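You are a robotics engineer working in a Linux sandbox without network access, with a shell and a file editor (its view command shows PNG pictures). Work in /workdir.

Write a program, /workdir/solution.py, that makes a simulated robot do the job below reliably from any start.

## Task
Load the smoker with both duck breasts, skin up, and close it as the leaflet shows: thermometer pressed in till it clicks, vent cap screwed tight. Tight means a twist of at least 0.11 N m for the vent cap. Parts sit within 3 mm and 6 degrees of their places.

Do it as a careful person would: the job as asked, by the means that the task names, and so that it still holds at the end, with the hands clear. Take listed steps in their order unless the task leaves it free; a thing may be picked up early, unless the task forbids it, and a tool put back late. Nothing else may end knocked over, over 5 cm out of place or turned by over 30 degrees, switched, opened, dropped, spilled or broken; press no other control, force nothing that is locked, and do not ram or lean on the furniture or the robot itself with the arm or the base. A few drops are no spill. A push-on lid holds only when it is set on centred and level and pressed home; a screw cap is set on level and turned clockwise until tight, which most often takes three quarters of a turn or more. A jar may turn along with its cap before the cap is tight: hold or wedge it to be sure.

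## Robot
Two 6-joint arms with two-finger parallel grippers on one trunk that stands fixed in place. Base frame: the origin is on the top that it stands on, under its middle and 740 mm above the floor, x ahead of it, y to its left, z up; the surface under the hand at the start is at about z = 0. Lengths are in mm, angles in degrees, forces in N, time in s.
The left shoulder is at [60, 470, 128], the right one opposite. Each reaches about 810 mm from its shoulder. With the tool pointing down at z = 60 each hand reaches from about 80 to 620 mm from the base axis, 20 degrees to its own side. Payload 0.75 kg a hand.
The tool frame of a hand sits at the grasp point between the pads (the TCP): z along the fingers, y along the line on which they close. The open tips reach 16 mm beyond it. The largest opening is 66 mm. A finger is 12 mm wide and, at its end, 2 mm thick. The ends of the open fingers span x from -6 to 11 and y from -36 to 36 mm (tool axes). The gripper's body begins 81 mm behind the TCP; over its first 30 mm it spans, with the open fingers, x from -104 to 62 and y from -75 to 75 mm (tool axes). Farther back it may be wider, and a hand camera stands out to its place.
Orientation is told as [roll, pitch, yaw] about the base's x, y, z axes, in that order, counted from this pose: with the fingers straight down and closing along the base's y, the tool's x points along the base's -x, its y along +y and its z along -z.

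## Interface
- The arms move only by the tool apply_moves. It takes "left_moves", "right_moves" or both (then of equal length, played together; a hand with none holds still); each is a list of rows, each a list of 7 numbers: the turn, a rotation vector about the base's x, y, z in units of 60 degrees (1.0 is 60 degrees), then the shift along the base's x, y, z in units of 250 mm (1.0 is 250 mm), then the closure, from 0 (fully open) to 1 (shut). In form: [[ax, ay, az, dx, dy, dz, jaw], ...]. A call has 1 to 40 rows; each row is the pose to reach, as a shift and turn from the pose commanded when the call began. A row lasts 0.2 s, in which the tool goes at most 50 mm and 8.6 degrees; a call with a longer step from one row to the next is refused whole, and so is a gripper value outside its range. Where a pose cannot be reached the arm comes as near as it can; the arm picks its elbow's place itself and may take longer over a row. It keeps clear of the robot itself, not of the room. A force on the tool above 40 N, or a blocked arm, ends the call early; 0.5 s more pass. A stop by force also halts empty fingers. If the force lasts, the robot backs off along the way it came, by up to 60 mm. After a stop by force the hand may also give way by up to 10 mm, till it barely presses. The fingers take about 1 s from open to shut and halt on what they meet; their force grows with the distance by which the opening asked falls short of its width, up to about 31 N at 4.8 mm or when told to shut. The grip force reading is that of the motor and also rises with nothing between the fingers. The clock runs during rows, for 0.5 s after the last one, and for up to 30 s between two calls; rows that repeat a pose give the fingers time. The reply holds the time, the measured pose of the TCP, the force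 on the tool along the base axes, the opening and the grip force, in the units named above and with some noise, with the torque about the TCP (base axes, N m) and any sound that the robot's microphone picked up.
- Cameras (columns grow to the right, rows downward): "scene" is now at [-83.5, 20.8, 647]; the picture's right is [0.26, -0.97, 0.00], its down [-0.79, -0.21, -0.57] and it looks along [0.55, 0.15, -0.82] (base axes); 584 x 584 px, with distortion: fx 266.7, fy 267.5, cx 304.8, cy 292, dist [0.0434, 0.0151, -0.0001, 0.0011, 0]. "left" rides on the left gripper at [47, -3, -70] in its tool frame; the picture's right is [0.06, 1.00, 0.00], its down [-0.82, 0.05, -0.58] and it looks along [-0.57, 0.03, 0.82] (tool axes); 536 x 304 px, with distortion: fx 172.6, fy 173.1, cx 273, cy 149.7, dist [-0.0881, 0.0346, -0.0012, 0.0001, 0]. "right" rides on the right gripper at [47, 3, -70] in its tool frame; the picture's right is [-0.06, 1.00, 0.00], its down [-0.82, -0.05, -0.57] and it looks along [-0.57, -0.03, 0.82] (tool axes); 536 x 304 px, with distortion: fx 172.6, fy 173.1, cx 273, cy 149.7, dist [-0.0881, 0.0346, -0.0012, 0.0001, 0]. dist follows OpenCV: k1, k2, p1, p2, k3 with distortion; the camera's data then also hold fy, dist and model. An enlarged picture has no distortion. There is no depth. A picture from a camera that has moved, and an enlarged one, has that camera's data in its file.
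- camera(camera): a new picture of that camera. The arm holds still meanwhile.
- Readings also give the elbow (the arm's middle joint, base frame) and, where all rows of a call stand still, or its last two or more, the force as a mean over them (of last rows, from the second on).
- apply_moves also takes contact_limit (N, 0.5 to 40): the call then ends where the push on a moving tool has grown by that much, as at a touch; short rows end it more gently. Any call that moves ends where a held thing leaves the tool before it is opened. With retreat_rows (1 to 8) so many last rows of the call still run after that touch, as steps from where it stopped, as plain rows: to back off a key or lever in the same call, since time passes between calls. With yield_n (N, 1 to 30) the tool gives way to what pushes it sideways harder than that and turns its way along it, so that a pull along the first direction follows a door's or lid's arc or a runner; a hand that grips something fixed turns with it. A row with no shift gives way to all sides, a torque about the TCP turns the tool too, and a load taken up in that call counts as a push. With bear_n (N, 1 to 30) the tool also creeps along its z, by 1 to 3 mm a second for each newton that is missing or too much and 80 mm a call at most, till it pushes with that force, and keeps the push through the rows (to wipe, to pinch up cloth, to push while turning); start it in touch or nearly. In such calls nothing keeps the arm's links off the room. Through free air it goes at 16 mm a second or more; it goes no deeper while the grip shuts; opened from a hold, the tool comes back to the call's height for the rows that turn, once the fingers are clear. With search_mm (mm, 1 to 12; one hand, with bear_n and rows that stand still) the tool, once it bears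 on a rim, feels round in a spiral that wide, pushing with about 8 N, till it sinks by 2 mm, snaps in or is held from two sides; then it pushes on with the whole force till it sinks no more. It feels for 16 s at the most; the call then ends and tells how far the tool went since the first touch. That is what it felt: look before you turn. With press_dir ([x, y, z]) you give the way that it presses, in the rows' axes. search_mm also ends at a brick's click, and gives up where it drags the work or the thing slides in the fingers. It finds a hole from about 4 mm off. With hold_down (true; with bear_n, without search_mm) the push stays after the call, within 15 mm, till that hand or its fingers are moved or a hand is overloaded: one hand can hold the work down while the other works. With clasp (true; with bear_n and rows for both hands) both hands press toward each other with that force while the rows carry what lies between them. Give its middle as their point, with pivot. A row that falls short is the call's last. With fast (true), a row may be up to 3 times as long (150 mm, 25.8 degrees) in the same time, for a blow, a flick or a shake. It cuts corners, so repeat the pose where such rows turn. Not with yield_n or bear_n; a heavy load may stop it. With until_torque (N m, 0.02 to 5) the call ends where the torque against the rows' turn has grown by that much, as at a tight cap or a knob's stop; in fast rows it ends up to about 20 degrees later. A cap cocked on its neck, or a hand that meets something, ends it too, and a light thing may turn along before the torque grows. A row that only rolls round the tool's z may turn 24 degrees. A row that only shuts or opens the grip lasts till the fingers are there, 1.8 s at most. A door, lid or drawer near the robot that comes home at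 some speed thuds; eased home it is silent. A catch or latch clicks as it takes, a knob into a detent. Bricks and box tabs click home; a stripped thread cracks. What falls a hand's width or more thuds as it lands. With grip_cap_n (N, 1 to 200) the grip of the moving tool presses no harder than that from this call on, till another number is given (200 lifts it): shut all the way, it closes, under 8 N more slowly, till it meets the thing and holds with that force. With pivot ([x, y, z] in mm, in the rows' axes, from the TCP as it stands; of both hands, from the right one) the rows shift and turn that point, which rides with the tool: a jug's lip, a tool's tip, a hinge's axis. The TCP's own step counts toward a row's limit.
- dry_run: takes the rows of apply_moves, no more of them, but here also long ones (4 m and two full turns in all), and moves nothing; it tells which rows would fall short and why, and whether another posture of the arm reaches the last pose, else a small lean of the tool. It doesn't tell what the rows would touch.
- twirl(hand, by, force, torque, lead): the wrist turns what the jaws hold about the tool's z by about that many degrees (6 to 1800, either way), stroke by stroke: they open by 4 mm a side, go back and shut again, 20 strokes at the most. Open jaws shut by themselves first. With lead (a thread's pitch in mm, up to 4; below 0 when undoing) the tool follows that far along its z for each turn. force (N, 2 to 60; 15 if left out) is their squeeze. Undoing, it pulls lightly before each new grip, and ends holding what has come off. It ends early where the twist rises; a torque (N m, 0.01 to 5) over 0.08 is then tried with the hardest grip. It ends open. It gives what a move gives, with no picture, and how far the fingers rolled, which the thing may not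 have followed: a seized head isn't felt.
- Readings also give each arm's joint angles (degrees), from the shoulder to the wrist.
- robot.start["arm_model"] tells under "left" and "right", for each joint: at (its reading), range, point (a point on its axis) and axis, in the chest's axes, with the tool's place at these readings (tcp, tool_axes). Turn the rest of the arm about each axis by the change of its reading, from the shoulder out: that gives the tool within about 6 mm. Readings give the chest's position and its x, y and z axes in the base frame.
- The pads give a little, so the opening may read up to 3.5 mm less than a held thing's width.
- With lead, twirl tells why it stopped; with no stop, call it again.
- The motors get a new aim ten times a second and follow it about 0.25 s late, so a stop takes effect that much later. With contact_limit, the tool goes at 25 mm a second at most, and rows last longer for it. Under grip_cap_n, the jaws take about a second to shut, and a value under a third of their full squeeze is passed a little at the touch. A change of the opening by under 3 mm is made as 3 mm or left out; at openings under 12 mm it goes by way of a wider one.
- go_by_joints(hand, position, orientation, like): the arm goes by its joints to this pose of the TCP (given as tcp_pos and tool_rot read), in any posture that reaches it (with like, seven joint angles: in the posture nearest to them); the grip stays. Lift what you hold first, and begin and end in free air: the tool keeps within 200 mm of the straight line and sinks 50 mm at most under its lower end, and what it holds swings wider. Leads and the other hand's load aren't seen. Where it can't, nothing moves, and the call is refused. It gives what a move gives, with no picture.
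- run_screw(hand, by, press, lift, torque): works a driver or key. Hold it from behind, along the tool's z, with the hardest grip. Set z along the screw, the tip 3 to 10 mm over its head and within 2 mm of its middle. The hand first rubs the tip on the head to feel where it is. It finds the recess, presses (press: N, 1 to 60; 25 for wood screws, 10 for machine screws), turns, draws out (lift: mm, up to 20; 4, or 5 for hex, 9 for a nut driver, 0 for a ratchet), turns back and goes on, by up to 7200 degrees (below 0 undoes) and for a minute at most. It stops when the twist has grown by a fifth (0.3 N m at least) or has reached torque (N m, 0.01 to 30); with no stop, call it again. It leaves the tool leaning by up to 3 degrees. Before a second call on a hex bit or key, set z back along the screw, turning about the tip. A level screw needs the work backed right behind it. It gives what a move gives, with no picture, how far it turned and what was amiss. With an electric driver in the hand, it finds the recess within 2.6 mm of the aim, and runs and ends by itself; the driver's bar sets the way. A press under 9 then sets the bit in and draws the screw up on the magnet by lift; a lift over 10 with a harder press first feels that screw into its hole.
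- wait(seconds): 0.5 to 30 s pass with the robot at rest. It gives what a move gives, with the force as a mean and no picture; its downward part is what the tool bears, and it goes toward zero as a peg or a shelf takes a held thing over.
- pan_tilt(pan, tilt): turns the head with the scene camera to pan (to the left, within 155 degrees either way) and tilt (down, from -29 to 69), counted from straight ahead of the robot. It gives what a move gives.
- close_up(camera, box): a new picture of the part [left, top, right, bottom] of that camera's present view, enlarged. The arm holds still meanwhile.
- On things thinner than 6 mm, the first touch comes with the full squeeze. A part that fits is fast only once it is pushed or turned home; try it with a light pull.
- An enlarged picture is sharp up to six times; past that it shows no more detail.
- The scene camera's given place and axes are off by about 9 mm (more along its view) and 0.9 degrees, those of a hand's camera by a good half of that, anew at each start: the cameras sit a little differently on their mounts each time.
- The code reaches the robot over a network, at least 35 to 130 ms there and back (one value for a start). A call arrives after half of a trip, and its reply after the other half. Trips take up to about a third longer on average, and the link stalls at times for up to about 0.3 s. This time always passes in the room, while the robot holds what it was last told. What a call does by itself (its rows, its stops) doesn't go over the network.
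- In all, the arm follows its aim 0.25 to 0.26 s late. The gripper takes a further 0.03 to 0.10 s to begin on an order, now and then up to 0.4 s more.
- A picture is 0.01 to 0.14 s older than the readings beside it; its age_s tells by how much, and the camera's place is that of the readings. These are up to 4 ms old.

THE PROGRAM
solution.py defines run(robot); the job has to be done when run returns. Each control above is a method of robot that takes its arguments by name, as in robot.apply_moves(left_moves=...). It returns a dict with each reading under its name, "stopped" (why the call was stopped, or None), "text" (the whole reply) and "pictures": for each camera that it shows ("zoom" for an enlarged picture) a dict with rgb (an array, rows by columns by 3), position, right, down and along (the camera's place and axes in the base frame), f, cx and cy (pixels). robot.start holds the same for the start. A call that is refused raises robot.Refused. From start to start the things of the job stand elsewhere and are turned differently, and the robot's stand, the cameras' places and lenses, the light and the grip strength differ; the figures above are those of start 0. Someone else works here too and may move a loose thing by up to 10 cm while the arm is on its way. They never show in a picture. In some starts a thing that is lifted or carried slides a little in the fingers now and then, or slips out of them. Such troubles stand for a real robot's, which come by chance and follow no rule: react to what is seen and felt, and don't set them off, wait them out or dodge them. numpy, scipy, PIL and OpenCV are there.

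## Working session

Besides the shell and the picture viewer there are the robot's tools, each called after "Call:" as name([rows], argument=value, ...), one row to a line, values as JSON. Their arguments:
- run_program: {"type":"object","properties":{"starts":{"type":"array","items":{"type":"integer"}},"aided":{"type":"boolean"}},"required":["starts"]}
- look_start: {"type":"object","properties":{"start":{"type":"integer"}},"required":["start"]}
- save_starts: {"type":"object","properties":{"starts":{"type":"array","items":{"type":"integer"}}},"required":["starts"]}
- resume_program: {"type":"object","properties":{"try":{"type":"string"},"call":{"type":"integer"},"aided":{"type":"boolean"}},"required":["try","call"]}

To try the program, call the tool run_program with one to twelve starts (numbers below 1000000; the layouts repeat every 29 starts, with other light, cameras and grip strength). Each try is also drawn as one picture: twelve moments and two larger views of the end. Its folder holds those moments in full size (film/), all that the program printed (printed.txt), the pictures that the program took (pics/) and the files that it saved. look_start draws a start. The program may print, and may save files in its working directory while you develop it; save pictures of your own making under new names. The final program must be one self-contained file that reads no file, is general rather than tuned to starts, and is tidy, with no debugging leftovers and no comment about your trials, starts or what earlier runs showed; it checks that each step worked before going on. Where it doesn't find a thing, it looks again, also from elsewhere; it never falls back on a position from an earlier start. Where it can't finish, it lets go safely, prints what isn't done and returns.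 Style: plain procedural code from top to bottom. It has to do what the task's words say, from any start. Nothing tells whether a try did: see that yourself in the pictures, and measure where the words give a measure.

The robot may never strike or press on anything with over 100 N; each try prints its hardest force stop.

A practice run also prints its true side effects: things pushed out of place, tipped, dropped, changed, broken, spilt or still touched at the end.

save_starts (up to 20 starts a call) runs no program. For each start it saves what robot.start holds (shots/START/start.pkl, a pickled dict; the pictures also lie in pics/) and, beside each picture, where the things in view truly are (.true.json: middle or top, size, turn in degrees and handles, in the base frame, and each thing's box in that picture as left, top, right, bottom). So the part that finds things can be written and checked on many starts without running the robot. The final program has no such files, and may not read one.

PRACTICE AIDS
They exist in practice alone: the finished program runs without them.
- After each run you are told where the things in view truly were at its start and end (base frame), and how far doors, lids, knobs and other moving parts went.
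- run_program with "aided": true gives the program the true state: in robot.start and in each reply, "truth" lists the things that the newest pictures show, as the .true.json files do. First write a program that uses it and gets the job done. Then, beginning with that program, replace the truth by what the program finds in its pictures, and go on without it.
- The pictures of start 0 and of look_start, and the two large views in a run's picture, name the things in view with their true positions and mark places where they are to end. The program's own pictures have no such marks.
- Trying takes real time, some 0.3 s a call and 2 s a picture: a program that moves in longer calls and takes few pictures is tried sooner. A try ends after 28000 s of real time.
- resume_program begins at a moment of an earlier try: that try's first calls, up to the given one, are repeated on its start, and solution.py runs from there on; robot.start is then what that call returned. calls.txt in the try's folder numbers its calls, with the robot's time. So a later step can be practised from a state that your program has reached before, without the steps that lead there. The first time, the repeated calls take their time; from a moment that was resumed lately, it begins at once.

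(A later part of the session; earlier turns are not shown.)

```bash
cd /workdir/dev; cat src/40_fit.py src/45_find.py
```

```text
# ---------------------------------------------------------------- fitting edges to pictures

def project(picture, points):
    return points[..., :2] / np.maximum(points[..., 2:], 1) * picture['f'] + [picture['cx'], picture['cy']]


def gradients(picture):
    if 'gradients' not in picture:
        image = cv2.GaussianBlur(np.log(picture['rgb'].astype(np.float32) + 20), (0, 0), 0.9)
        picture['gradients'] = cv2.Sobel(image, -1, 1, 0, scale=1 / 8), cv2.Sobel(image, -1, 0, 1, scale=1 / 8)
    return picture['gradients']


def robot_mask(picture, camera, covers=()):
    """Where the robot, and these clouds of points, fill the picture."""
    mask, lumps = np.zeros(picture['rgb'].shape[:2], np.uint8), list(covers)
    view = inv(where(camera + ' camera'))
    for hand in HANDS:
        tool = where(hand)
        width = state['reply'][hand + '_width']
        lumps += [carry(tool, finger) for finger in fingers(width) + fingers(width, CARRIAGE)]
        if hand != camera:
            elbow, wrist, _ = links(hand, state['q'][hand])
            bones = SHOULDER[hand] * [1, 1, 0], SHOULDER[hand], elbow[:3, 3], wrist[:3, 3], carry(tool, np.array([0, 0, -130]))
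            lumps += [carry(tool, corners(solid)) for solid in GRIPPER]
            lumps += [np.vstack([a + BALL * r, b + BALL * r]) for a, b, r in zip(bones, bones[1:], (70, 45, 48, 48))]
    for lump in lumps:
        points = carry(view, lump)
        points = points[points[:, 2] > 5]
        if len(points) > 2:
            cv2.fillConvexPoly(mask, cv2.convexHull(np.clip(project(picture, points), -2e4, 2e4).astype(np.int32)), 1)
    return cv2.dilate(mask, np.ones((7, 7), np.uint8)) > 0


def edge_candidates(picture, pixels, normals, reach):
    """The strongest edges across each sample: their offsets in pixels and their weights."""
    steps = np.arange(-reach - 1, reach + 2)
    tangents = normals[:, ::-1] * [1, -1]
    gx = gy = 0
    for side in (-2, 0, 2):
        grid = ((pixels + side * tangents)[:, None] + steps[:, None] * normals[:, None]).astype(np.float32)
        gx, gy = (g + cv2.remap(image, grid, None, cv2.INTER_LINEAR) / 3 for g, image in zip((gx, gy), gradients(picture)))
    across, along = (norm(gx * v[:, :1, None] + gy * v[:, 1:, None], axis=2) / 1.73 for v in (normals, tangents))
    a, b, c = across[:, :-2], across[:, 1:-1], across[:, 2:]
    strength = np.where((b > a) & (b >= c), np.maximum(b - 2 * along[:, 1:-1], 0), 0)
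    offsets = steps[1:-1] + np.clip(0.5 * (a - c) / np.minimum(a - 2 * b + c, -1e-9), -0.5, 0.5)
    best = np.argsort(-strength, 1)[:, :8]
    strength = np.take_along_axis(strength, best, 1)
    return np.take_along_axis(offsets, best, 1), strength ** 2 / (strength ** 2 + 0.015 ** 2)


def guesses(slopes, offsets, weights, blur, start, count=600):
    """Likely pose changes, each grown from a few edges drawn at random."""
    random, rows = state['random'], np.arange(count)
    mean, cover = np.tile(-start, (count, 1)), np.tile(np.eye(6), (count, 1, 1))
    odds = weights.max(1) + 1e-6
    for _ in range(10):
        i = random.choice(len(slopes), count, p=odds / odds.sum())
        gain = np.einsum('hab,hb->ha', cover, slopes[i])
        variance = (gain * slopes[i]).sum(1) + blur ** 2
        miss = offsets[i] - (slopes[i] * mean).sum(1, keepdims=True)
        merit = np.log(weights[i] + 1e-9) - 0.5 * miss ** 2 / variance[:, None] + random.gumbel(size=miss.shape)
        k = merit.argmax(1)
        trust = (merit[rows, k] > -3.5) / variance
        mean += gain * (miss[rows, k] * trust)[:, None]
        cover -= gain[:, :, None] * gain[:, None] * trust[:, None, None]
    some = slice(None, None, max(1, len(slopes) // 150))
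    miss = offsets[some] - (mean @ slopes[some].T)[:, :, None]
    support = (weights[some] * np.exp(-0.5 * (miss / (1.5 * blur)) ** 2)).max(2).sum(1) * some.step
    return list(mean[np.argsort(((mean + start) ** 2).sum(1) - support)[:12]])


def polish(slopes, offsets, weights, blur, start, change):
    rows = np.arange(len(slopes))
    for _ in range(6):
        miss = offsets - (slopes @ change)[:, None]
        match = weights * np.exp(-0.5 * (miss / blur) ** 2)
        k = match.argmax(1)
        support = match[rows, k]
        pull = slopes.T * support / (2 * blur) ** 2
        precision = pull @ slopes + np.eye(6)
        change = change + np.linalg.solve(precision, pull @ miss[rows, k] - change - start)
    return support.sum() - ((change + start) ** 2).sum(), change, support, precision


def samples(picture, edges, solids, screens, T):
    """The edge samples of a thing at T (camera frame) that the picture shows: points, pixels and normals."""
    eye = inv(T)[:3, 3]
    points, along = outline(edges, eye)
    seen = carry(T, points)
    pixels = project(picture, seen)
    size = np.array(picture['rgb'].shape[1::-1])
    ok = (seen[:, 2] > 20) & (pixels > 3).all(1) & (pixels < size - 4).all(1) & ~hidden(solids, eye, points)
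    for other_solids, other in screens:
        ok &= ~hidden(other_solids, inv(other)[:3, 3], carry(inv(other), seen))
    if 'mask' in picture:
        ok[ok] = ~picture['mask'][pixels[ok, 1].astype(int), pixels[ok, 0].astype(int)]
    tangents = unit(project(picture, carry(T, points[ok] + 0.2 * along[ok])) - pixels[ok])
    return points[ok], pixels[ok], tangents[:, ::-1] * [-1, 1]


def fit(views, T, root, solids=(), screens=(), rounds=((True, 2.5), (True, 1.6), (False, 1.2), (False, 0.9))):
    """Fit a thing near T to views (picture, edges). Gives its change, that one's precision and each sample's support."""
    total, precision, support = np.zeros(6), np.eye(6), np.zeros(0)
    for wide, blur in rounds:
        now = T @ twist(root @ total)
        found = []
        for picture, edges in views:
            points, pixels, normals = samples(picture, edges, solids, screens, now)
            if len(points) >= 8:
                moved = [project(picture, carry(T @ twist(root @ (total + step)), points)) for step in np.eye(6) * 0.02]
                slopes = ((np.array(moved) - pixels) * normals).sum(2).T / 0.02
                grain = np.hypot(1, 0.22 * picture['f'] / carry(now, points)[:, 2:])
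                reach = int(min(60, 2.5 * norm(slopes, axis=1).mean() * wide + 5 * grain.mean()))
                offsets, weights = edge_candidates(picture, pixels, normals, reach)
                found.append((slopes / grain, offsets / grain, weights))
        if not found:
            return np.zeros(6), np.eye(6), np.zeros(0)
        data = [np.vstack(column) for column in zip(*found)]
        trials = [np.zeros(6)] + (guesses(*data, blur, total) if wide else [])
        _, change, support, precision = max((polish(*data, blur, total, trial) for trial in trials), key=lambda result: result[0])
        total = total + change
    return total, precision, support


def snap(camera, box=None):
    """A new picture without distortion, of the whole view or a part of it."""
    height, width = state['lens'][camera]['rgb'].shape[:2]
    box = np.clip(box if box is not None else [0, 0, width, height], 0, [width, height] * 2)
    picture = dict(state['robot'].close_up(camera=camera, box=[int(v) for v in box])['pictures']['zoom'])
    if camera == 'scene':
        state['head'] = camera_pose(picture)
    return picture


def snap_around(camera, points, margin):
    """A picture that is enlarged round these points."""
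    lens = state['lens'][camera]
    size = np.array(lens['rgb'].shape[1::-1])
    seen = carry(inv(where(camera + ' camera')), (points[:, None] + BALL * margin).reshape(-1, 3))
    pixels = np.clip(project(lens, seen), 0, size)
    low, high = pixels.min(0), pixels.max(0)
    half = size / 2 * np.clip(((high - low) / size).max(), 1 / 6, 1)
    middle = np.clip((low + high) / 2, half, size - half)
    return snap(camera, np.r_[middle - half, middle + half])


def screens_for(name, viewer):
    view = inv(where(viewer))
    return [(SOLIDS[kind_of(other)], view @ where(other)) for other in state['poses'] if other != name]


def measure(picture, camera, name):
    """Fit a part to a picture and believe the result if its edges are there. Gives None if it is out of sight."""
    viewer, kind = camera + ' camera', kind_of(name)
    if 'mask' not in picture:
        picture['mask'] = robot_mask(picture, camera)
    T, slope = relation(viewer, name)
    root = np.linalg.cholesky(slope @ state['cover'] @ slope.T + np.diag(FIT_NOISE ** 2))
    change, precision, support = fit([(picture, EDGES[kind])], T, root, SOLIDS[kind], screens_for(name, viewer))
    if len(support) < 10:
        return None
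    if support.mean() < 0.42 + 4 / len(support) or norm(change) > 5.5:
        return False if len(support) >= 30 else None
    learn(slope, root, change, precision)
    return True


def look(camera, *names):
    """Look at parts with a camera, and tell for each whether it is about where it was expected."""
    picture = snap_around(camera, np.vstack([carry(where(name), EDGES[kind_of(name)][::4, :3]) for name in names]), 18)
    answers = []
    for name in names:
        seen = measure(picture, camera, name)
        if seen is False:
            loosen(name, [4, 0.3, 4, 1, 9, 3] if holder(name) else [5, 5, 0, 0, 0, 3] if name == 'pan' else [5, 5, 3, 3, 3, 4])
            seen = measure(picture, camera, name)
        answers.append(seen)
    return answers


def measure_fingers(hand, views):
    T, slope = relation(hand + ' camera', hand)
    root = np.linalg.cholesky(slope @ state['cover'] @ slope.T + np.diag(FIT_NOISE ** 2) / 4)
    change, precision, support = fit(views, T, root, rounds=((True, 4), (True, 2.5), (True, 1.5), (False, 1.2), (False, 0.9)))
    if support.mean() < 0.6:
        return False
    learn(slope, root, change, precision)
    return True


# ---------------------------------------------------------------- finding parts

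CELL = 2.0
GRID = np.stack(np.meshgrid(np.arange(-40, 720, CELL), np.arange(-720, 800, CELL), indexing='ij'), -1)
BOARD = 9.0
ROBOT_PARTS = [(True, 0, 0, 50, 50, 0, 700, 0), *[(True, 50, y, 105, 105, 0, 130, 0) for y in (-470, 470)]]
# Per kind: the height and the outline of its rim, the step of the search in yaw, its colour and that one's weight.
RIMS = {'pan': (93, frame(119, 81.5, 0), 3, 'grey', 0.1), 'lid': (10, frame(120, 82.5, 0), 3, 'green', 1.0),
        'tray': (12, frame(112, 74.3, 0), 3, 'grey', 0.1), 'rack': (24, EDGES['rack'][:128], 3, 'grey', 0.0),
        'duck': (14, oval(27.5, 0, 64, b=61, power=2.3), 9, 'light', 0.6), 'cup': (15, oval(26.7, 0), 180, 'grey', 0.1),
        'puck': (19, oval(23.4, 0), 180, 'yellow', 0.6), 'cap': (16, oval(15.8, 0), 180, 'yellow', 0.6),
        'thermometer': (30, oval(22, 0), 180, 'white', 1.0), 'holder': (34, oval(13, 0), 180, 'light', 0.5)}
MARKS = {'lid': ('red', oval(6.5, 17, 8, GROMMET)), 'thermometer': ('grey', line((0, 0, 3), (0, 0, 50), 10)), 'cup': ('grey', oval(14, 5, 8)),
         'puck': ('yellow', oval(14, 19, 12)), 'cap': ('yellow', oval(13, 12, 12))}
LEANS = {'cup': 14, 'puck': 18, 'cap': 26}


def survey():
    """Enlarged pictures of the whole table from the head."""
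    lens = state['lens']['scene']
    ends = np.array([(x, y, z) for x, z in ((-10, 0), (620, 70)) for y in (-680, 780)])
    pixels = np.clip(project(lens, carry(inv(where('scene camera')), ends)), 0, lens['rgb'].shape[1::-1])
    size = 0.75 * lens['f']
    starts = [np.linspace(low, high - size, int((high - low) / (0.85 * size)) + 1) for low, high in zip(pixels.min(0), pixels.max(0))]
    return [snap('scene', [x, y, x + size, y + size]) for y in starts[1] for x in starts[0]]


def shade(image, colour):
    """How much of a colour there is in log colours."""
    r, g, b = np.moveaxis(image, -1, 0)
    ramps = {'grey': (0.25 - np.ptp(image, axis=-1)) / 0.15, 'green': (g - np.maximum(r, b) - 0.1) / 0.12,
             'yellow': (np.minimum(r, g) - b - 0.28) / 0.25, 'blue': (b - np.maximum(r, g) - 0.1) / 0.1, 'red': (r - g - 0.3) / 0.3}
    return np.clip(ramps[colour], 0, 1) if colour in ramps else g if colour == 'light' else image.min(-1)


def plan_view(pictures, camera, z, covers=()):
    """The pictures' log colours laid on the level z, and where they show neither the robot, the towel nor the covers."""
    seen = carry(inv(where(camera + ' camera')), np.dstack([GRID, np.full(GRID.shape[:2], z)]))
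    total, weight = np.zeros(seen.shape, np.float32), np.zeros(seen.shape[:2], np.float32)
    for picture in pictures:
        mask = robot_mask(picture, camera, covers)
        pixels = project(picture, seen).astype(np.float32)
        x, y = cv2.split(pixels)
        share = np.clip(np.minimum(np.minimum(x, mask.shape[1] - 1 - x), np.minimum(y, mask.shape[0] - 1 - y)), 0, 40)
        share *= (seen[..., 2] > 40) & (cv2.remap(mask.astype(np.uint8), x, y, cv2.INTER_NEAREST) == 0)
        image = cv2.remap(np.log(cv2.blur(picture['rgb'], (3, 3)).astype(np.float32) + 20), x, y, cv2.INTER_LINEAR)
        both = (share > 0) & (weight > 0)
        if both.sum() > 100:
            image += np.median(total[both] / weight[both, None] - image[both], 0)
        total += image * share[..., None]
        weight += share
    image = total / np.maximum(weight, 1e-6)[..., None]
    towel = cv2.morphologyEx((shade(image, 'blue') > 0.5).astype(np.uint8), cv2.MORPH_OPEN, np.ones((3, 3), np.uint8))
    return image, (weight > 0) & (cv2.morphologyEx(towel, cv2.MORPH_CLOSE, np.ones((9, 9), np.uint8)) == 0)


def sweep(kind, image, known):
    """The likeliest places of a kind's rim in a plan view: (score, x and y, yaw)."""
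    _, rim, yaw_step, colour, emphasis = RIMS[kind]
    slopes = cv2.Sobel(image, -1, 0, 1, scale=1 / 8) + 1j * cv2.Sobel(image, -1, 1, 0, scale=1 / 8)
    field = (slopes ** 2).mean(2) * cv2.erode(known.astype(np.uint8), np.ones((3, 3), np.uint8))
    field = np.dstack([field.real, field.imag]) / (abs(field) + 0.035 ** 2)[..., None]
    tint = shade(image, colour)
    layers = np.dstack([field, np.where(known, tint, np.median(tint[known]))]).astype(np.float32)
    stride = 2 if yaw_step < 180 else 1
    layers, grid = cv2.GaussianBlur(layers, (0, 0), 0.6 * stride)[::stride, ::stride], GRID[::stride, ::stride]
    half = int((norm(rim[:, :2], axis=1).max() + 16) / CELL / stride)
    layers = cv2.copyMakeBorder(layers, *[half] * 4, cv2.BORDER_REPLICATE)
    best, yaws = np.full(grid.shape[:2], -9.0), np.zeros(grid.shape[:2])
    for yaw in range(0, 180, yaw_step):
        cells = np.round(carry(turn(z=yaw), rim[:, :3])[:, :2] / CELL / stride).astype(np.int32) + half
        across = -(carry(turn(z=yaw), rim[:, 3:6]) @ [1, 1j, 0]) ** 2
        stencil = np.zeros((2 * half + 1, 2 * half + 1, 3), np.float32)
        np.add.at(stencil, tuple(cells.T), np.c_[across.real, across.imag, 0 * across.real] / len(rim))
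        inside = cv2.fillConvexPoly(np.zeros(stencil.shape[:2], np.uint8), cv2.convexHull(cells[:, ::-1].copy()), 1)
        around = cv2.dilate(inside, np.ones((3, 3), np.uint8), iterations=6 // stride) - inside
        depth = cv2.distanceTransform(inside, cv2.DIST_L2, 3)
        stencil[..., 2] = emphasis * (depth / depth.sum() - around / around.sum())
        score = cv2.matchTemplate(layers, stencil, cv2.TM_CCORR)
        best, yaws = np.maximum(best, score), np.where(score > best, yaw, yaws)
    best[distance(ROBOT_PARTS, np.c_[grid.reshape(-1, 2), np.ones(best.size)]).reshape(best.shape) < 5] = -9
    places = []
    for _ in range(5):
        i = np.unravel_index(best.argmax(), best.shape)
        places.append((best[i], grid[i], yaws[i]))
        best[norm(grid - grid[i], axis=2) < 25] = -9
    return places


def attitudes(kind, yaw):
    """The ways in which a part may lie on a level top, with its rim's middle on the z axis: (pose, that middle's height)."""
    middle = 44.4 if kind == 'thermometer' else RIMS[kind][0]
    ways = [(turn(z=yaw + flip), middle) for flip in (0, 180)[:1 + (kind == 'lid')]]
    if kind in LEANS:
        ways += [(turn(z=azimuth) @ turn(y=LEANS[kind]), middle) for azimuth in range(0, 360, 72)]
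    if kind == 'thermometer':
        ways += [(turn(y=180), 5.3)] + [(turn(z=azimuth) @ turn(y=61), 21.8) for azimuth in range(0, 360, 30)]
    return [(way @ shift(z=-middle), height) for way, height in ways]


def slack(kind):
    """How little is known of a part's pose where it was first seen."""
    lean = {'pan': 0.15, 'lid': 2.5, 'tray': 2, 'rack': 2, 'holder': 0.5}.get(kind, 7)
    return np.array([5, 5, 4, lean, lean, 4 * (RIMS[kind][2] < 180) + 0.1])


def off_centre(picture, point):
    """By how many pixels a point (camera frame) lies outside a picture."""
    half = np.array(picture['rgb'].shape[1::-1]) / 2
    return (abs(project(picture, point) - half) - half).max()


def best_pose(name, pictures, camera, point, yaw, level):
    """Fit a part in all its attitudes along the line of sight to a point. Gives the best fit's worth and pose."""
    kind, eye, results = kind_of(name), where(camera + ' camera'), []
    root, screens, ray = np.diag(slack(kind) + [0, 0, 0, 1, 1, 0]), screens_for(name, camera + ' camera'), point - eye[:3, 3]
    pictures = sorted(pictures, key=lambda picture: off_centre(picture, carry(inv(eye), point)))[:4 if RIMS[kind][2] < 9 else 1]
    for way, height in attitudes(kind, yaw):
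        T = shift(*ray * (level + height - eye[2, 3]) / ray[2] + eye[:3, 3]) @ way
        change, _, support = fit([(picture, EDGES[kind]) for picture in pictures], inv(eye) @ T, root, SOLIDS[kind], screens,
                                 ((True, 2.2), (True, 1.5), (False, 1.0)))
        T, tint = T @ twist(root @ change), 1.0
        if kind in MARKS:
            marks = carry(inv(eye) @ T, MARKS[kind][1][:, :3])
            picture = min(pictures, key=lambda picture: off_centre(picture, marks.mean(0)))
            colours = cv2.remap(picture['rgb'], project(picture, marks)[None].astype(np.float32), None, cv2.INTER_LINEAR)
            tint = shade(np.log(colours + 20.0), MARKS[kind][0]).mean()
        results.append(((support.sum() - 0.5 * change @ change) / (len(support) + 12) - 0.25 * (1 - tint) - 0.08 * (way[2, 2] < 0.99), T))
    return max(results, key=lambda result: result[0])


def covers_for(name, camera):
    """Clouds of points on the known things that would be mistaken for a part."""
    eye = where(camera + ' camera')
    clouds = [carry(where(other), outline(EDGES[kind_of(other)], (inv(where(other)) @ eye)[:3, 3])[0]) for other in state['poses'] if other != name]
    return clouds + [carry(T, np.vstack([corners(solid) for solid in solids])) for solids, T in state['fixtures'].values()]


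def detect(name, pictures, camera, level=BOARD / 2, middle=(0, 0), radius=2000):
    """The worth and the pose of the best match for a part in pictures from one place."""
    z = RIMS[kind_of(name)][0] + level
    for picture in pictures:
        picture['mask'] = robot_mask(picture, camera)
    image, known = plan_view(pictures, camera, z, covers_for(name, camera))
    places = sweep(kind_of(name), image, known & (norm(GRID - middle, axis=2) < radius))
    results = []
    for score, place, yaw in places:
        if score > 0.6 * places[0][0]:
            worth, T = best_pose(name, pictures, camera, np.r_[place, z], yaw, level)
            results.append((worth + 0.3 * score, T, worth, score))
    return sorted(results, key=lambda result: -result[0])


def find_leaflet(pictures):
    """Note the leaflet, which leans back from its foot, as a thing to keep clear of."""
    image, known = plan_view(pictures, 'scene', 0, covers_for(None, 'scene'))
    white, far = shade(image, 'white') * (shade(image, 'grey') > 0), known & (GRID[..., 0] > 580)
    _, labels = cv2.connectedComponents((known & (white > np.percentile(white[far], 90) - 0.25)).astype(np.uint8))
    cells = GRID[labels == np.bincount(labels[far & (labels > 0)]).argmax()]
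    foot = np.percentile(cells[:, 0], 1)
    ends = np.percentile(cells[cells[:, 0] < foot + 40, 1], [0, 100])
    steps = [block(45, max(np.ptp(ends) / 2, 210) + 5, z, z + 92, x=40 + z / 3) for z in (0, 92, 184)]
    state['fixtures']['leaflet'] = steps, shift(foot, ends.mean())
```

```bash
cd /workdir/dev; cat src/50_move.py src/60_plan.py
```

```text
# ---------------------------------------------------------------- moving
# A joint rests short of its command by its sag and, against its last motion, by its friction.

STIFFNESS = np.array([43.0, 265.0, 227.0, 10.0, 37.0, 10.4])
SAG = np.array([0, -1.08, -0.42, -0.5, -0.25, 0])
FRICTION = np.array([0.2, 0.56, 0.48, 0.2, 0.28, 0.22])
SMALLEST_STEP = np.array([0.05, 0.06, 0.06, 0.1, 0.1, 0.1])


def home(hand):
    """Go to the waiting place by the joints, after which the commanded pose is known exactly."""
    place = [260, SHOULDER[hand][1], 290]
    note_reply(state['robot'].go_by_joints(hand=hand, position=place, orientation=[0, 0, 0]))
    state['drive'][hand].update(command=joints(hand, shift(*place) @ DOWN), sense=np.zeros(6), bias=np.zeros(6))


def note_reply(reply):
    state['reply'] = reply
    state['heard'] += [sound for sound in ('click', 'crack') if sound in reply['text'].partition('heard:')[2].partition('\n')[0]]
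    for hand in HANDS:
        note_joints(hand, joints(hand, read_pose(reply, hand)))


def levers(hand, q, point=(0, 0, 0)):
    """How a point of the tool moves with each joint, in m per radian."""
    points = [carry(links(hand, q + change)[2], np.array(point, float)) for change in np.eye(7, 6, -1) * 0.1]
    return (np.array(points[1:]) - points[0]) / 1000 / np.radians(0.1)


def give(hand, q, force, point=(0, 0, 0)):
    """By how much the command has to lead the joints for the tool to push with this force."""
    return np.degrees(levers(hand, q, point) @ force / STIFFNESS)


def lag(hand, q, sense):
    elbow, wrist, tool = links(hand, q)
    outward = np.array([np.cos(np.radians(q[0])), np.sin(np.radians(q[0])), 0]) / 300
    e, w, t = ((T[:3, 3] - SHOULDER[hand]) @ outward for T in (elbow, wrist, tool))
    weight = np.cross(tool[:3, 2], [0, 0, -1])
    loads = np.array([0, 0.425 * e + 0.4 * w + 0.225 * t, 0.67 * w + 0.375 * t - 1.04 * e, weight @ wrist[:3, 2], weight @ wrist[:3, 1], 0])
    drive = state['drive'][hand]
    rest = SAG * loads + sense * (FRICTION + [0, 0.48, 0, 0, 0, 0] * abs(loads)) * drive['rub'] + drive['bias']
    return rest + (give(hand, q, [0, 0, drive['weight']]) if drive['weight'] else 0)


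def send(hand, aims, step=40.0, **options):
    """Command these joint angles in turn, in rows of at most so many mm. Tells whether all rows were played."""
    drive, rows = state['drive'][hand], []
    for a, b in zip([drive['command']] + aims, aims):
        for count in itertools.count(1):
            between = [a + (b - a) * i / count for i in range(count + 1)]
            tools = [links(hand, q)[2] for q in between]
            if all((np.array(apart(A, B)) <= [step, 8.2]).all() for A, B in zip(tools, tools[1:])):
                break
        rows += between[1:]
    while rows:
        origin, moves = links(hand, drive['command'])[2], []
        while rows and len(moves) < 40 and apart(origin, links(hand, rows[0])[2])[1] < 160:
            drive['command'] = rows.pop(0)
            T = links(hand, drive['command'])[2]
            moves.append(np.r_[untwist(T @ inv(origin))[3:] / 60, (T - origin)[:3, 3] / 250, drive['jaw']].tolist())
        note_reply(state['robot'].apply_moves(**{hand + '_moves': moves}, **options))
        if state['reply']['stopped']:
            drive.update(command=state['q'][hand].copy(), sense=np.zeros(6), bias=np.zeros(6))
            return False
    return True


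def reading_for(hand, T):
    """The joint readings at which the tool is truly at T."""
    q = joints(hand, shift(*-state['errors'][SLOT[hand]][17:]) @ T)
    return q - joint_errors(hand, q, state['errors'])


def move(hand, path, step=40.0, free=True, **options):
    """Take the tool through these true poses. In free air the joints' lag is learnt on the way."""
    drive, begun = state['drive'][hand], state['q'][hand]
    aims, last, aim, sense = [], begun, drive['command'], drive['sense']
    drive['bias'] *= np.exp(-abs(reading_for(hand, path[-1]) - begun).max() / 60)
    for T in path:
        q = reading_for(hand, T)
        going = abs(q - last) > SMALLEST_STEP
        turning = going & (np.sign(q - last) != sense)
        sense = np.where(going, np.sign(q - last), sense)
        lead = lag(hand, q, sense)
        if len(path) > 1 and not aims and turning.any():
            aims.append(np.where(turning, last + lead, aim))
        aim, last = np.where(going, q + lead, aim), np.where(going, q, last)
        aims.append(aim)
    drive['sense'] = sense
    done = send(hand, aims, step, **options)
    if done and free:
        miss = np.clip(last - state['q'][hand], -0.5, 0.5) * (last != begun)
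        drive['bias'] = np.clip(drive['bias'] + 0.35 * miss, -0.8, 0.8)
        drive['rub'] = np.clip(drive['rub'] + 0.06 * miss * sense / FRICTION, 0.7, 1.4)
    return done


def straight(A, B, spacing=12.0):
    """Poses along the straight way from A to B."""
    change = untwist(inv(A) @ B)
    count = int(max(norm(change[:3]) / spacing, norm(change[3:]) / 6)) + 1
    return [A @ twist(change * i / count) for i in range(1, count + 1)]


def glide(hand, T, **options):
    return move(hand, straight(where(hand), T), **options)


def align(hand, T, near, level=0.8, point=(0, 0, 0)):
    """Bring a point of the tool (tool frame) to its place at the pose T, sparing the coarse wrist joints."""
    point = np.array(point, float)
    for _ in range(7):
        now = where(hand)
        miss = carry(T, point) - carry(now, point)
        turned = apart(now, T)[1] > level
        if not turned and norm(miss * [1, 1, 0.5]) < near:
            return True
        if not turned:
            q = joints(hand, now)
            q[:3] += np.degrees(np.linalg.solve(levers(hand, q, point)[:3].T, miss / 1000))
        if not glide(hand, T if turned else links(hand, q)[2]):
            return False
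    return norm((carry(T, point) - carry(where(hand), point)) * [1, 1, 0.5]) < 2 * near


def set_jaw(hand, width, **options):
    drive = state['drive'][hand]
    drive['jaw'] = float(np.clip(1 - width / 66, 0, 1))
    send(hand, [drive['command']] * 2, **options)
    return state['reply'][hand + '_width']


# ---------------------------------------------------------------- planning

BULK = {**SOLIDS, 'rack': SOLIDS['rack'] + [block(101.5, 65.5, 0, 25.5)]}
# Per kind: the height of the fingertips on the part, its width there and the squeeze.
GRIPS = {'cup': (7.5, 56, 20), 'puck': (11.2, 46.8, 20), 'tray': (6, 17.8, 200), 'rack': (42, 11.4, 200), 'duck': (3, 55, 6),
         'lid': (14, 37, 200), 'cap': (4, 31.6, 20), 'thermometer': (37, 44, 200)}
SEATS = {'cup': ('pan', 0, 4), 'puck': ('pan', 0, 9.2), 'tray': ('pan', 0, 30.4), 'rack': ('pan', 0, 33.8), 'duck': ('pan', 50, 62),
         'lid': ('pan', 0, 87.2), 'cap': ('lid', VENT, 15.5), 'thermometer': ('lid', GROMMET, -16.5)}
ROUND = ('cup', 'puck', 'cap', 'thermometer')


def gripper_cloud(width):
    """Points on the gripper, each with the room that it needs."""
    points = []
    for solid in GRIPPER:
        ends = corners(solid)
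        points += [line(a, b, int(norm(a - b) / 14) + 1)[:, :3] for a, b in itertools.combinations(ends, 2) if (a != b).sum() == 1] + [ends]
    for finger in fingers(width):
        points += [line(finger[i], finger[j], 7)[:, :3] for i, j in ((2, 4), (3, 5), (4, 6), (5, 7), (0, 8), (1, 9), (6, 10))] + [finger]
    points = np.vstack(points)
    return np.c_[points, np.interp(points[:, 2], [-80, -30, 8], [7, 3, 0])]


def clearance(cloud, poses, ignored=()):
    """The least room that a cloud has to spare at these poses."""
    points = np.vstack([carry(T, cloud[:, :3]) for T in poses])
    least = np.minimum(points[:, 2], distance(ROBOT_PARTS, points))
    things = [(BULK[kind_of(name)], where(name)) for name in state['poses'] if name not in ignored]
    for solids, T in things + list(state['fixtures'].values()):
        least = np.minimum(least, distance(solids, carry(inv(T), points)))
    return (least - np.tile(cloud[:, 3], len(poses))).min()


def strain(hand, T):
    """A cost for the arm's posture at T; endless where it can't be taken."""
    span = norm(T[:3, 3] - HAND * T[:3, 2] - SHOULDER[hand])
    if not 170 < span < 594:
        return np.inf
    q = joints(hand, T) - state['errors'][SLOT[hand][:6]]
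    spare = np.minimum(q - [-140, -100, 15, -120, 12, -166], [140, 67, 172, 120, 122, 166] - q)
    return np.inf if spare.min() < 0 else (np.maximum(15 - spare, 0) ** 2).sum() / 100 + (max(span - 560, 0) / 18) ** 2 + abs(q[5]) / 200


def grasp_pose(kind, azimuth, lean, roll=0.0):
    """The tool's pose in the part's frame."""
    tips, width, _ = GRIPS[kind]
    T = turn(z=azimuth) @ turn(x=roll) @ turn(y=lean) @ DOWN @ shift(0 if kind == 'cap' else -2, 0, -10)
    if kind == 'rack':
        return shift(z=51.3) @ T
    return shift(z=tips - carry(T, FINGER[:2])[:, 2].min()) @ T


def grasps(kind):
    azimuths = (-90, 90) if kind in ('duck', 'rack') else range(0, 360, 15)
    rolls = (0, -10, 10, -20, 20, -30, 30) if kind == 'rack' else (0,)
    return [(grasp_pose(kind, azimuth, lean, roll), (np.hypot(lean, roll) / 18) ** 2)
            for azimuth in azimuths for lean in range(-48, 49, 8) for roll in rolls]


def seats(name):
    """The poses, in the frame of the part that carries it, at which a part counts as being in its place."""
    kind = kind_of(name)
    _, x, z = SEATS[kind]
    sides = [x]
    if kind == 'duck':
        taken = [(inv(where('pan')) @ where(other))[0, 3] for other in state['fitted'] if kind_of(other) == 'duck' and other != name]
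        sides = [side for side in (x, -x) if all(side * other < 0 for other in taken)]
    return [shift(side, 0, z) @ turn(z=yaw) for side in sides for yaw in range(0, 360, 15 if kind in ROUND else 180)]


def hover_height(name, T):
    """How far a part has to be lifted from the pose T to pass over the pan."""
    top, least = {'cap': (112, 30), 'thermometer': (112, 50)}.get(name, (94, 30))
    over_pan = distance([block(140, 100, -10, 200)], carry(inv(where('pan')), T[None, :3, 3]))[0] < 0
    return max(top + 8 - T[2, 3], 20) if over_pan else least


def pick_cost(name, hand, grasp):
    T = where(name) @ grasp
    return max(strain(hand, T), strain(hand, shift(z=hover_height(name, where(name))) @ T), strain(hand, T @ shift(z=-45))) + (tilt_of(T @ DOWN) / 30) ** 2


def put_cost(name, hand, grasp, target):
    return max(strain(hand, shift(z=z) @ target @ grasp) for z in (0, hover_height(name, target)))


def openings(kind):
    """How far the jaws open to take a part and to leave it."""
    width = GRIPS[kind][1]
    return min(width + 24, 66), width + (6 if kind == 'duck' else 10)


def best_ways(name, hands, choices, targets):
    """The free ways (cost, hand, grasp, target's number) to take a part and put it at one of the targets, cheapest first."""
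    kind, ways, known = kind_of(name), [], {}
    for hand, (grasp, effort) in itertools.product(hands, choices):
        taking = 0 if holder(name) else pick_cost(name, hand, grasp)
        for number, (target, extra) in enumerate(targets if taking < np.inf else ()):
            key = hand, (np.round(target @ grasp, 1) + 0.0).tobytes()
            if key not in known:
                known[key] = put_cost(name, hand, grasp, target)
            if known[key] + extra < np.inf:
                ways.append((effort + taking + known[key] + extra, hand, grasp, number))
    wide, narrow = (gripper_cloud(width) for width in openings(kind))
    rated = []
    for cost, hand, grasp, number in sorted(ways, key=lambda way: way[0]):
        if rated and cost > min(way[0] for way in rated):
            break
        take, leave = where(name) @ grasp, targets[number][0] @ grasp
        checks = [(narrow, [shift(z=z) @ leave for z in (0, 15, 30, 50)], (name,))]
        if not holder(name):
            checks.append((wide, [take @ shift(z=-z) for z in (0, 20, 45)] + [shift(z=30) @ take], ()))
        for cloud, poses, ignored in checks:
            key = (np.round(poses[0], 1) + 0.0).tobytes()
            if key not in known:
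                known[key] = clearance(cloud, poses, ignored)
            cost += np.inf if known[key] < -0.5 else 0
        if cost < np.inf:
            rated.append((cost, hand, grasp, number))
    return sorted(rated, key=lambda way: way[0])


def within_reach(hand, T):
    """T, drawn toward the shoulder as far as the arm needs it."""
    wrist = T[:3, 3] - HAND * T[:3, 2] - SHOULDER[hand]
    radius = norm(wrist[:2])
    allowed = np.clip(radius, 120, np.sqrt(596 ** 2 - wrist[2] ** 2))
    return shift(*wrist[:2] * (allowed / radius - 1)) @ T


def travel(hand, goal):
    """Take the tool, with what it holds, to a pose in free air by a way that touches nothing."""
    start, goal = where(hand), within_reach(hand, goal)
    held = [name for name in state['poses'] if holder(name) == hand]
    cloud = gripper_cloud(state['reply'][hand + '_width'])[::2]
    for name in held:
        points = carry(inv(start) @ where(name), EDGES[kind_of(name)][::3, :3])
        cloud = np.vstack([cloud, np.c_[points, np.zeros(len(points))]])
    needed = min(15, clearance(cloud, [start, goal], held) - 2)
    routes = []
    for height, bow in itertools.product((0, 130, 160, 190, 230, 290), (0, 0.5, 1)):
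        A, B = (within_reach(hand, shift(z=max(height - T[2, 3], 0)) @ T) for T in (start, goal))
        qa, qb = joints(hand, A), joints(hand, B)
        count = int(max(apart(A, B)[0] / 32, abs(qb - qa).max() / 6)) + 2
        route = straight(start, A, 25) if apart(start, A)[0] > 1 else []
        for s in np.arange(1, count + 1) / count:
            s = s - np.sin(2 * np.pi * s) / 16
            T = links(hand, qa + (qb - qa) * s)[2]
            T[:3, 3] = (A + (B - A) * s)[:3, 3]
            T[0, 3] += bow * np.sin(np.pi * s) * (320 - T[0, 3])
            route.append(within_reach(hand, T))
        route += straight(B, goal, 25) if apart(B, goal)[0] > 1 else []
        routes.append((min(clearance(cloud, route[1:-1] or route, held), needed), route))
        if routes[-1][0] >= needed:
            break
    return move(hand, max(routes, key=lambda entry: entry[0])[1], step=48)


def park(hand):
    if apart(where(hand), shift(260, SHOULDER[hand][1], 290) @ DOWN)[0] > 50:
        travel(hand, shift(260, SHOULDER[hand][1], 290) @ DOWN)
        home(hand)


def make_room(hand):
    """Send the other hand to its waiting place."""
    park(HANDS[hand == 'left'])
```

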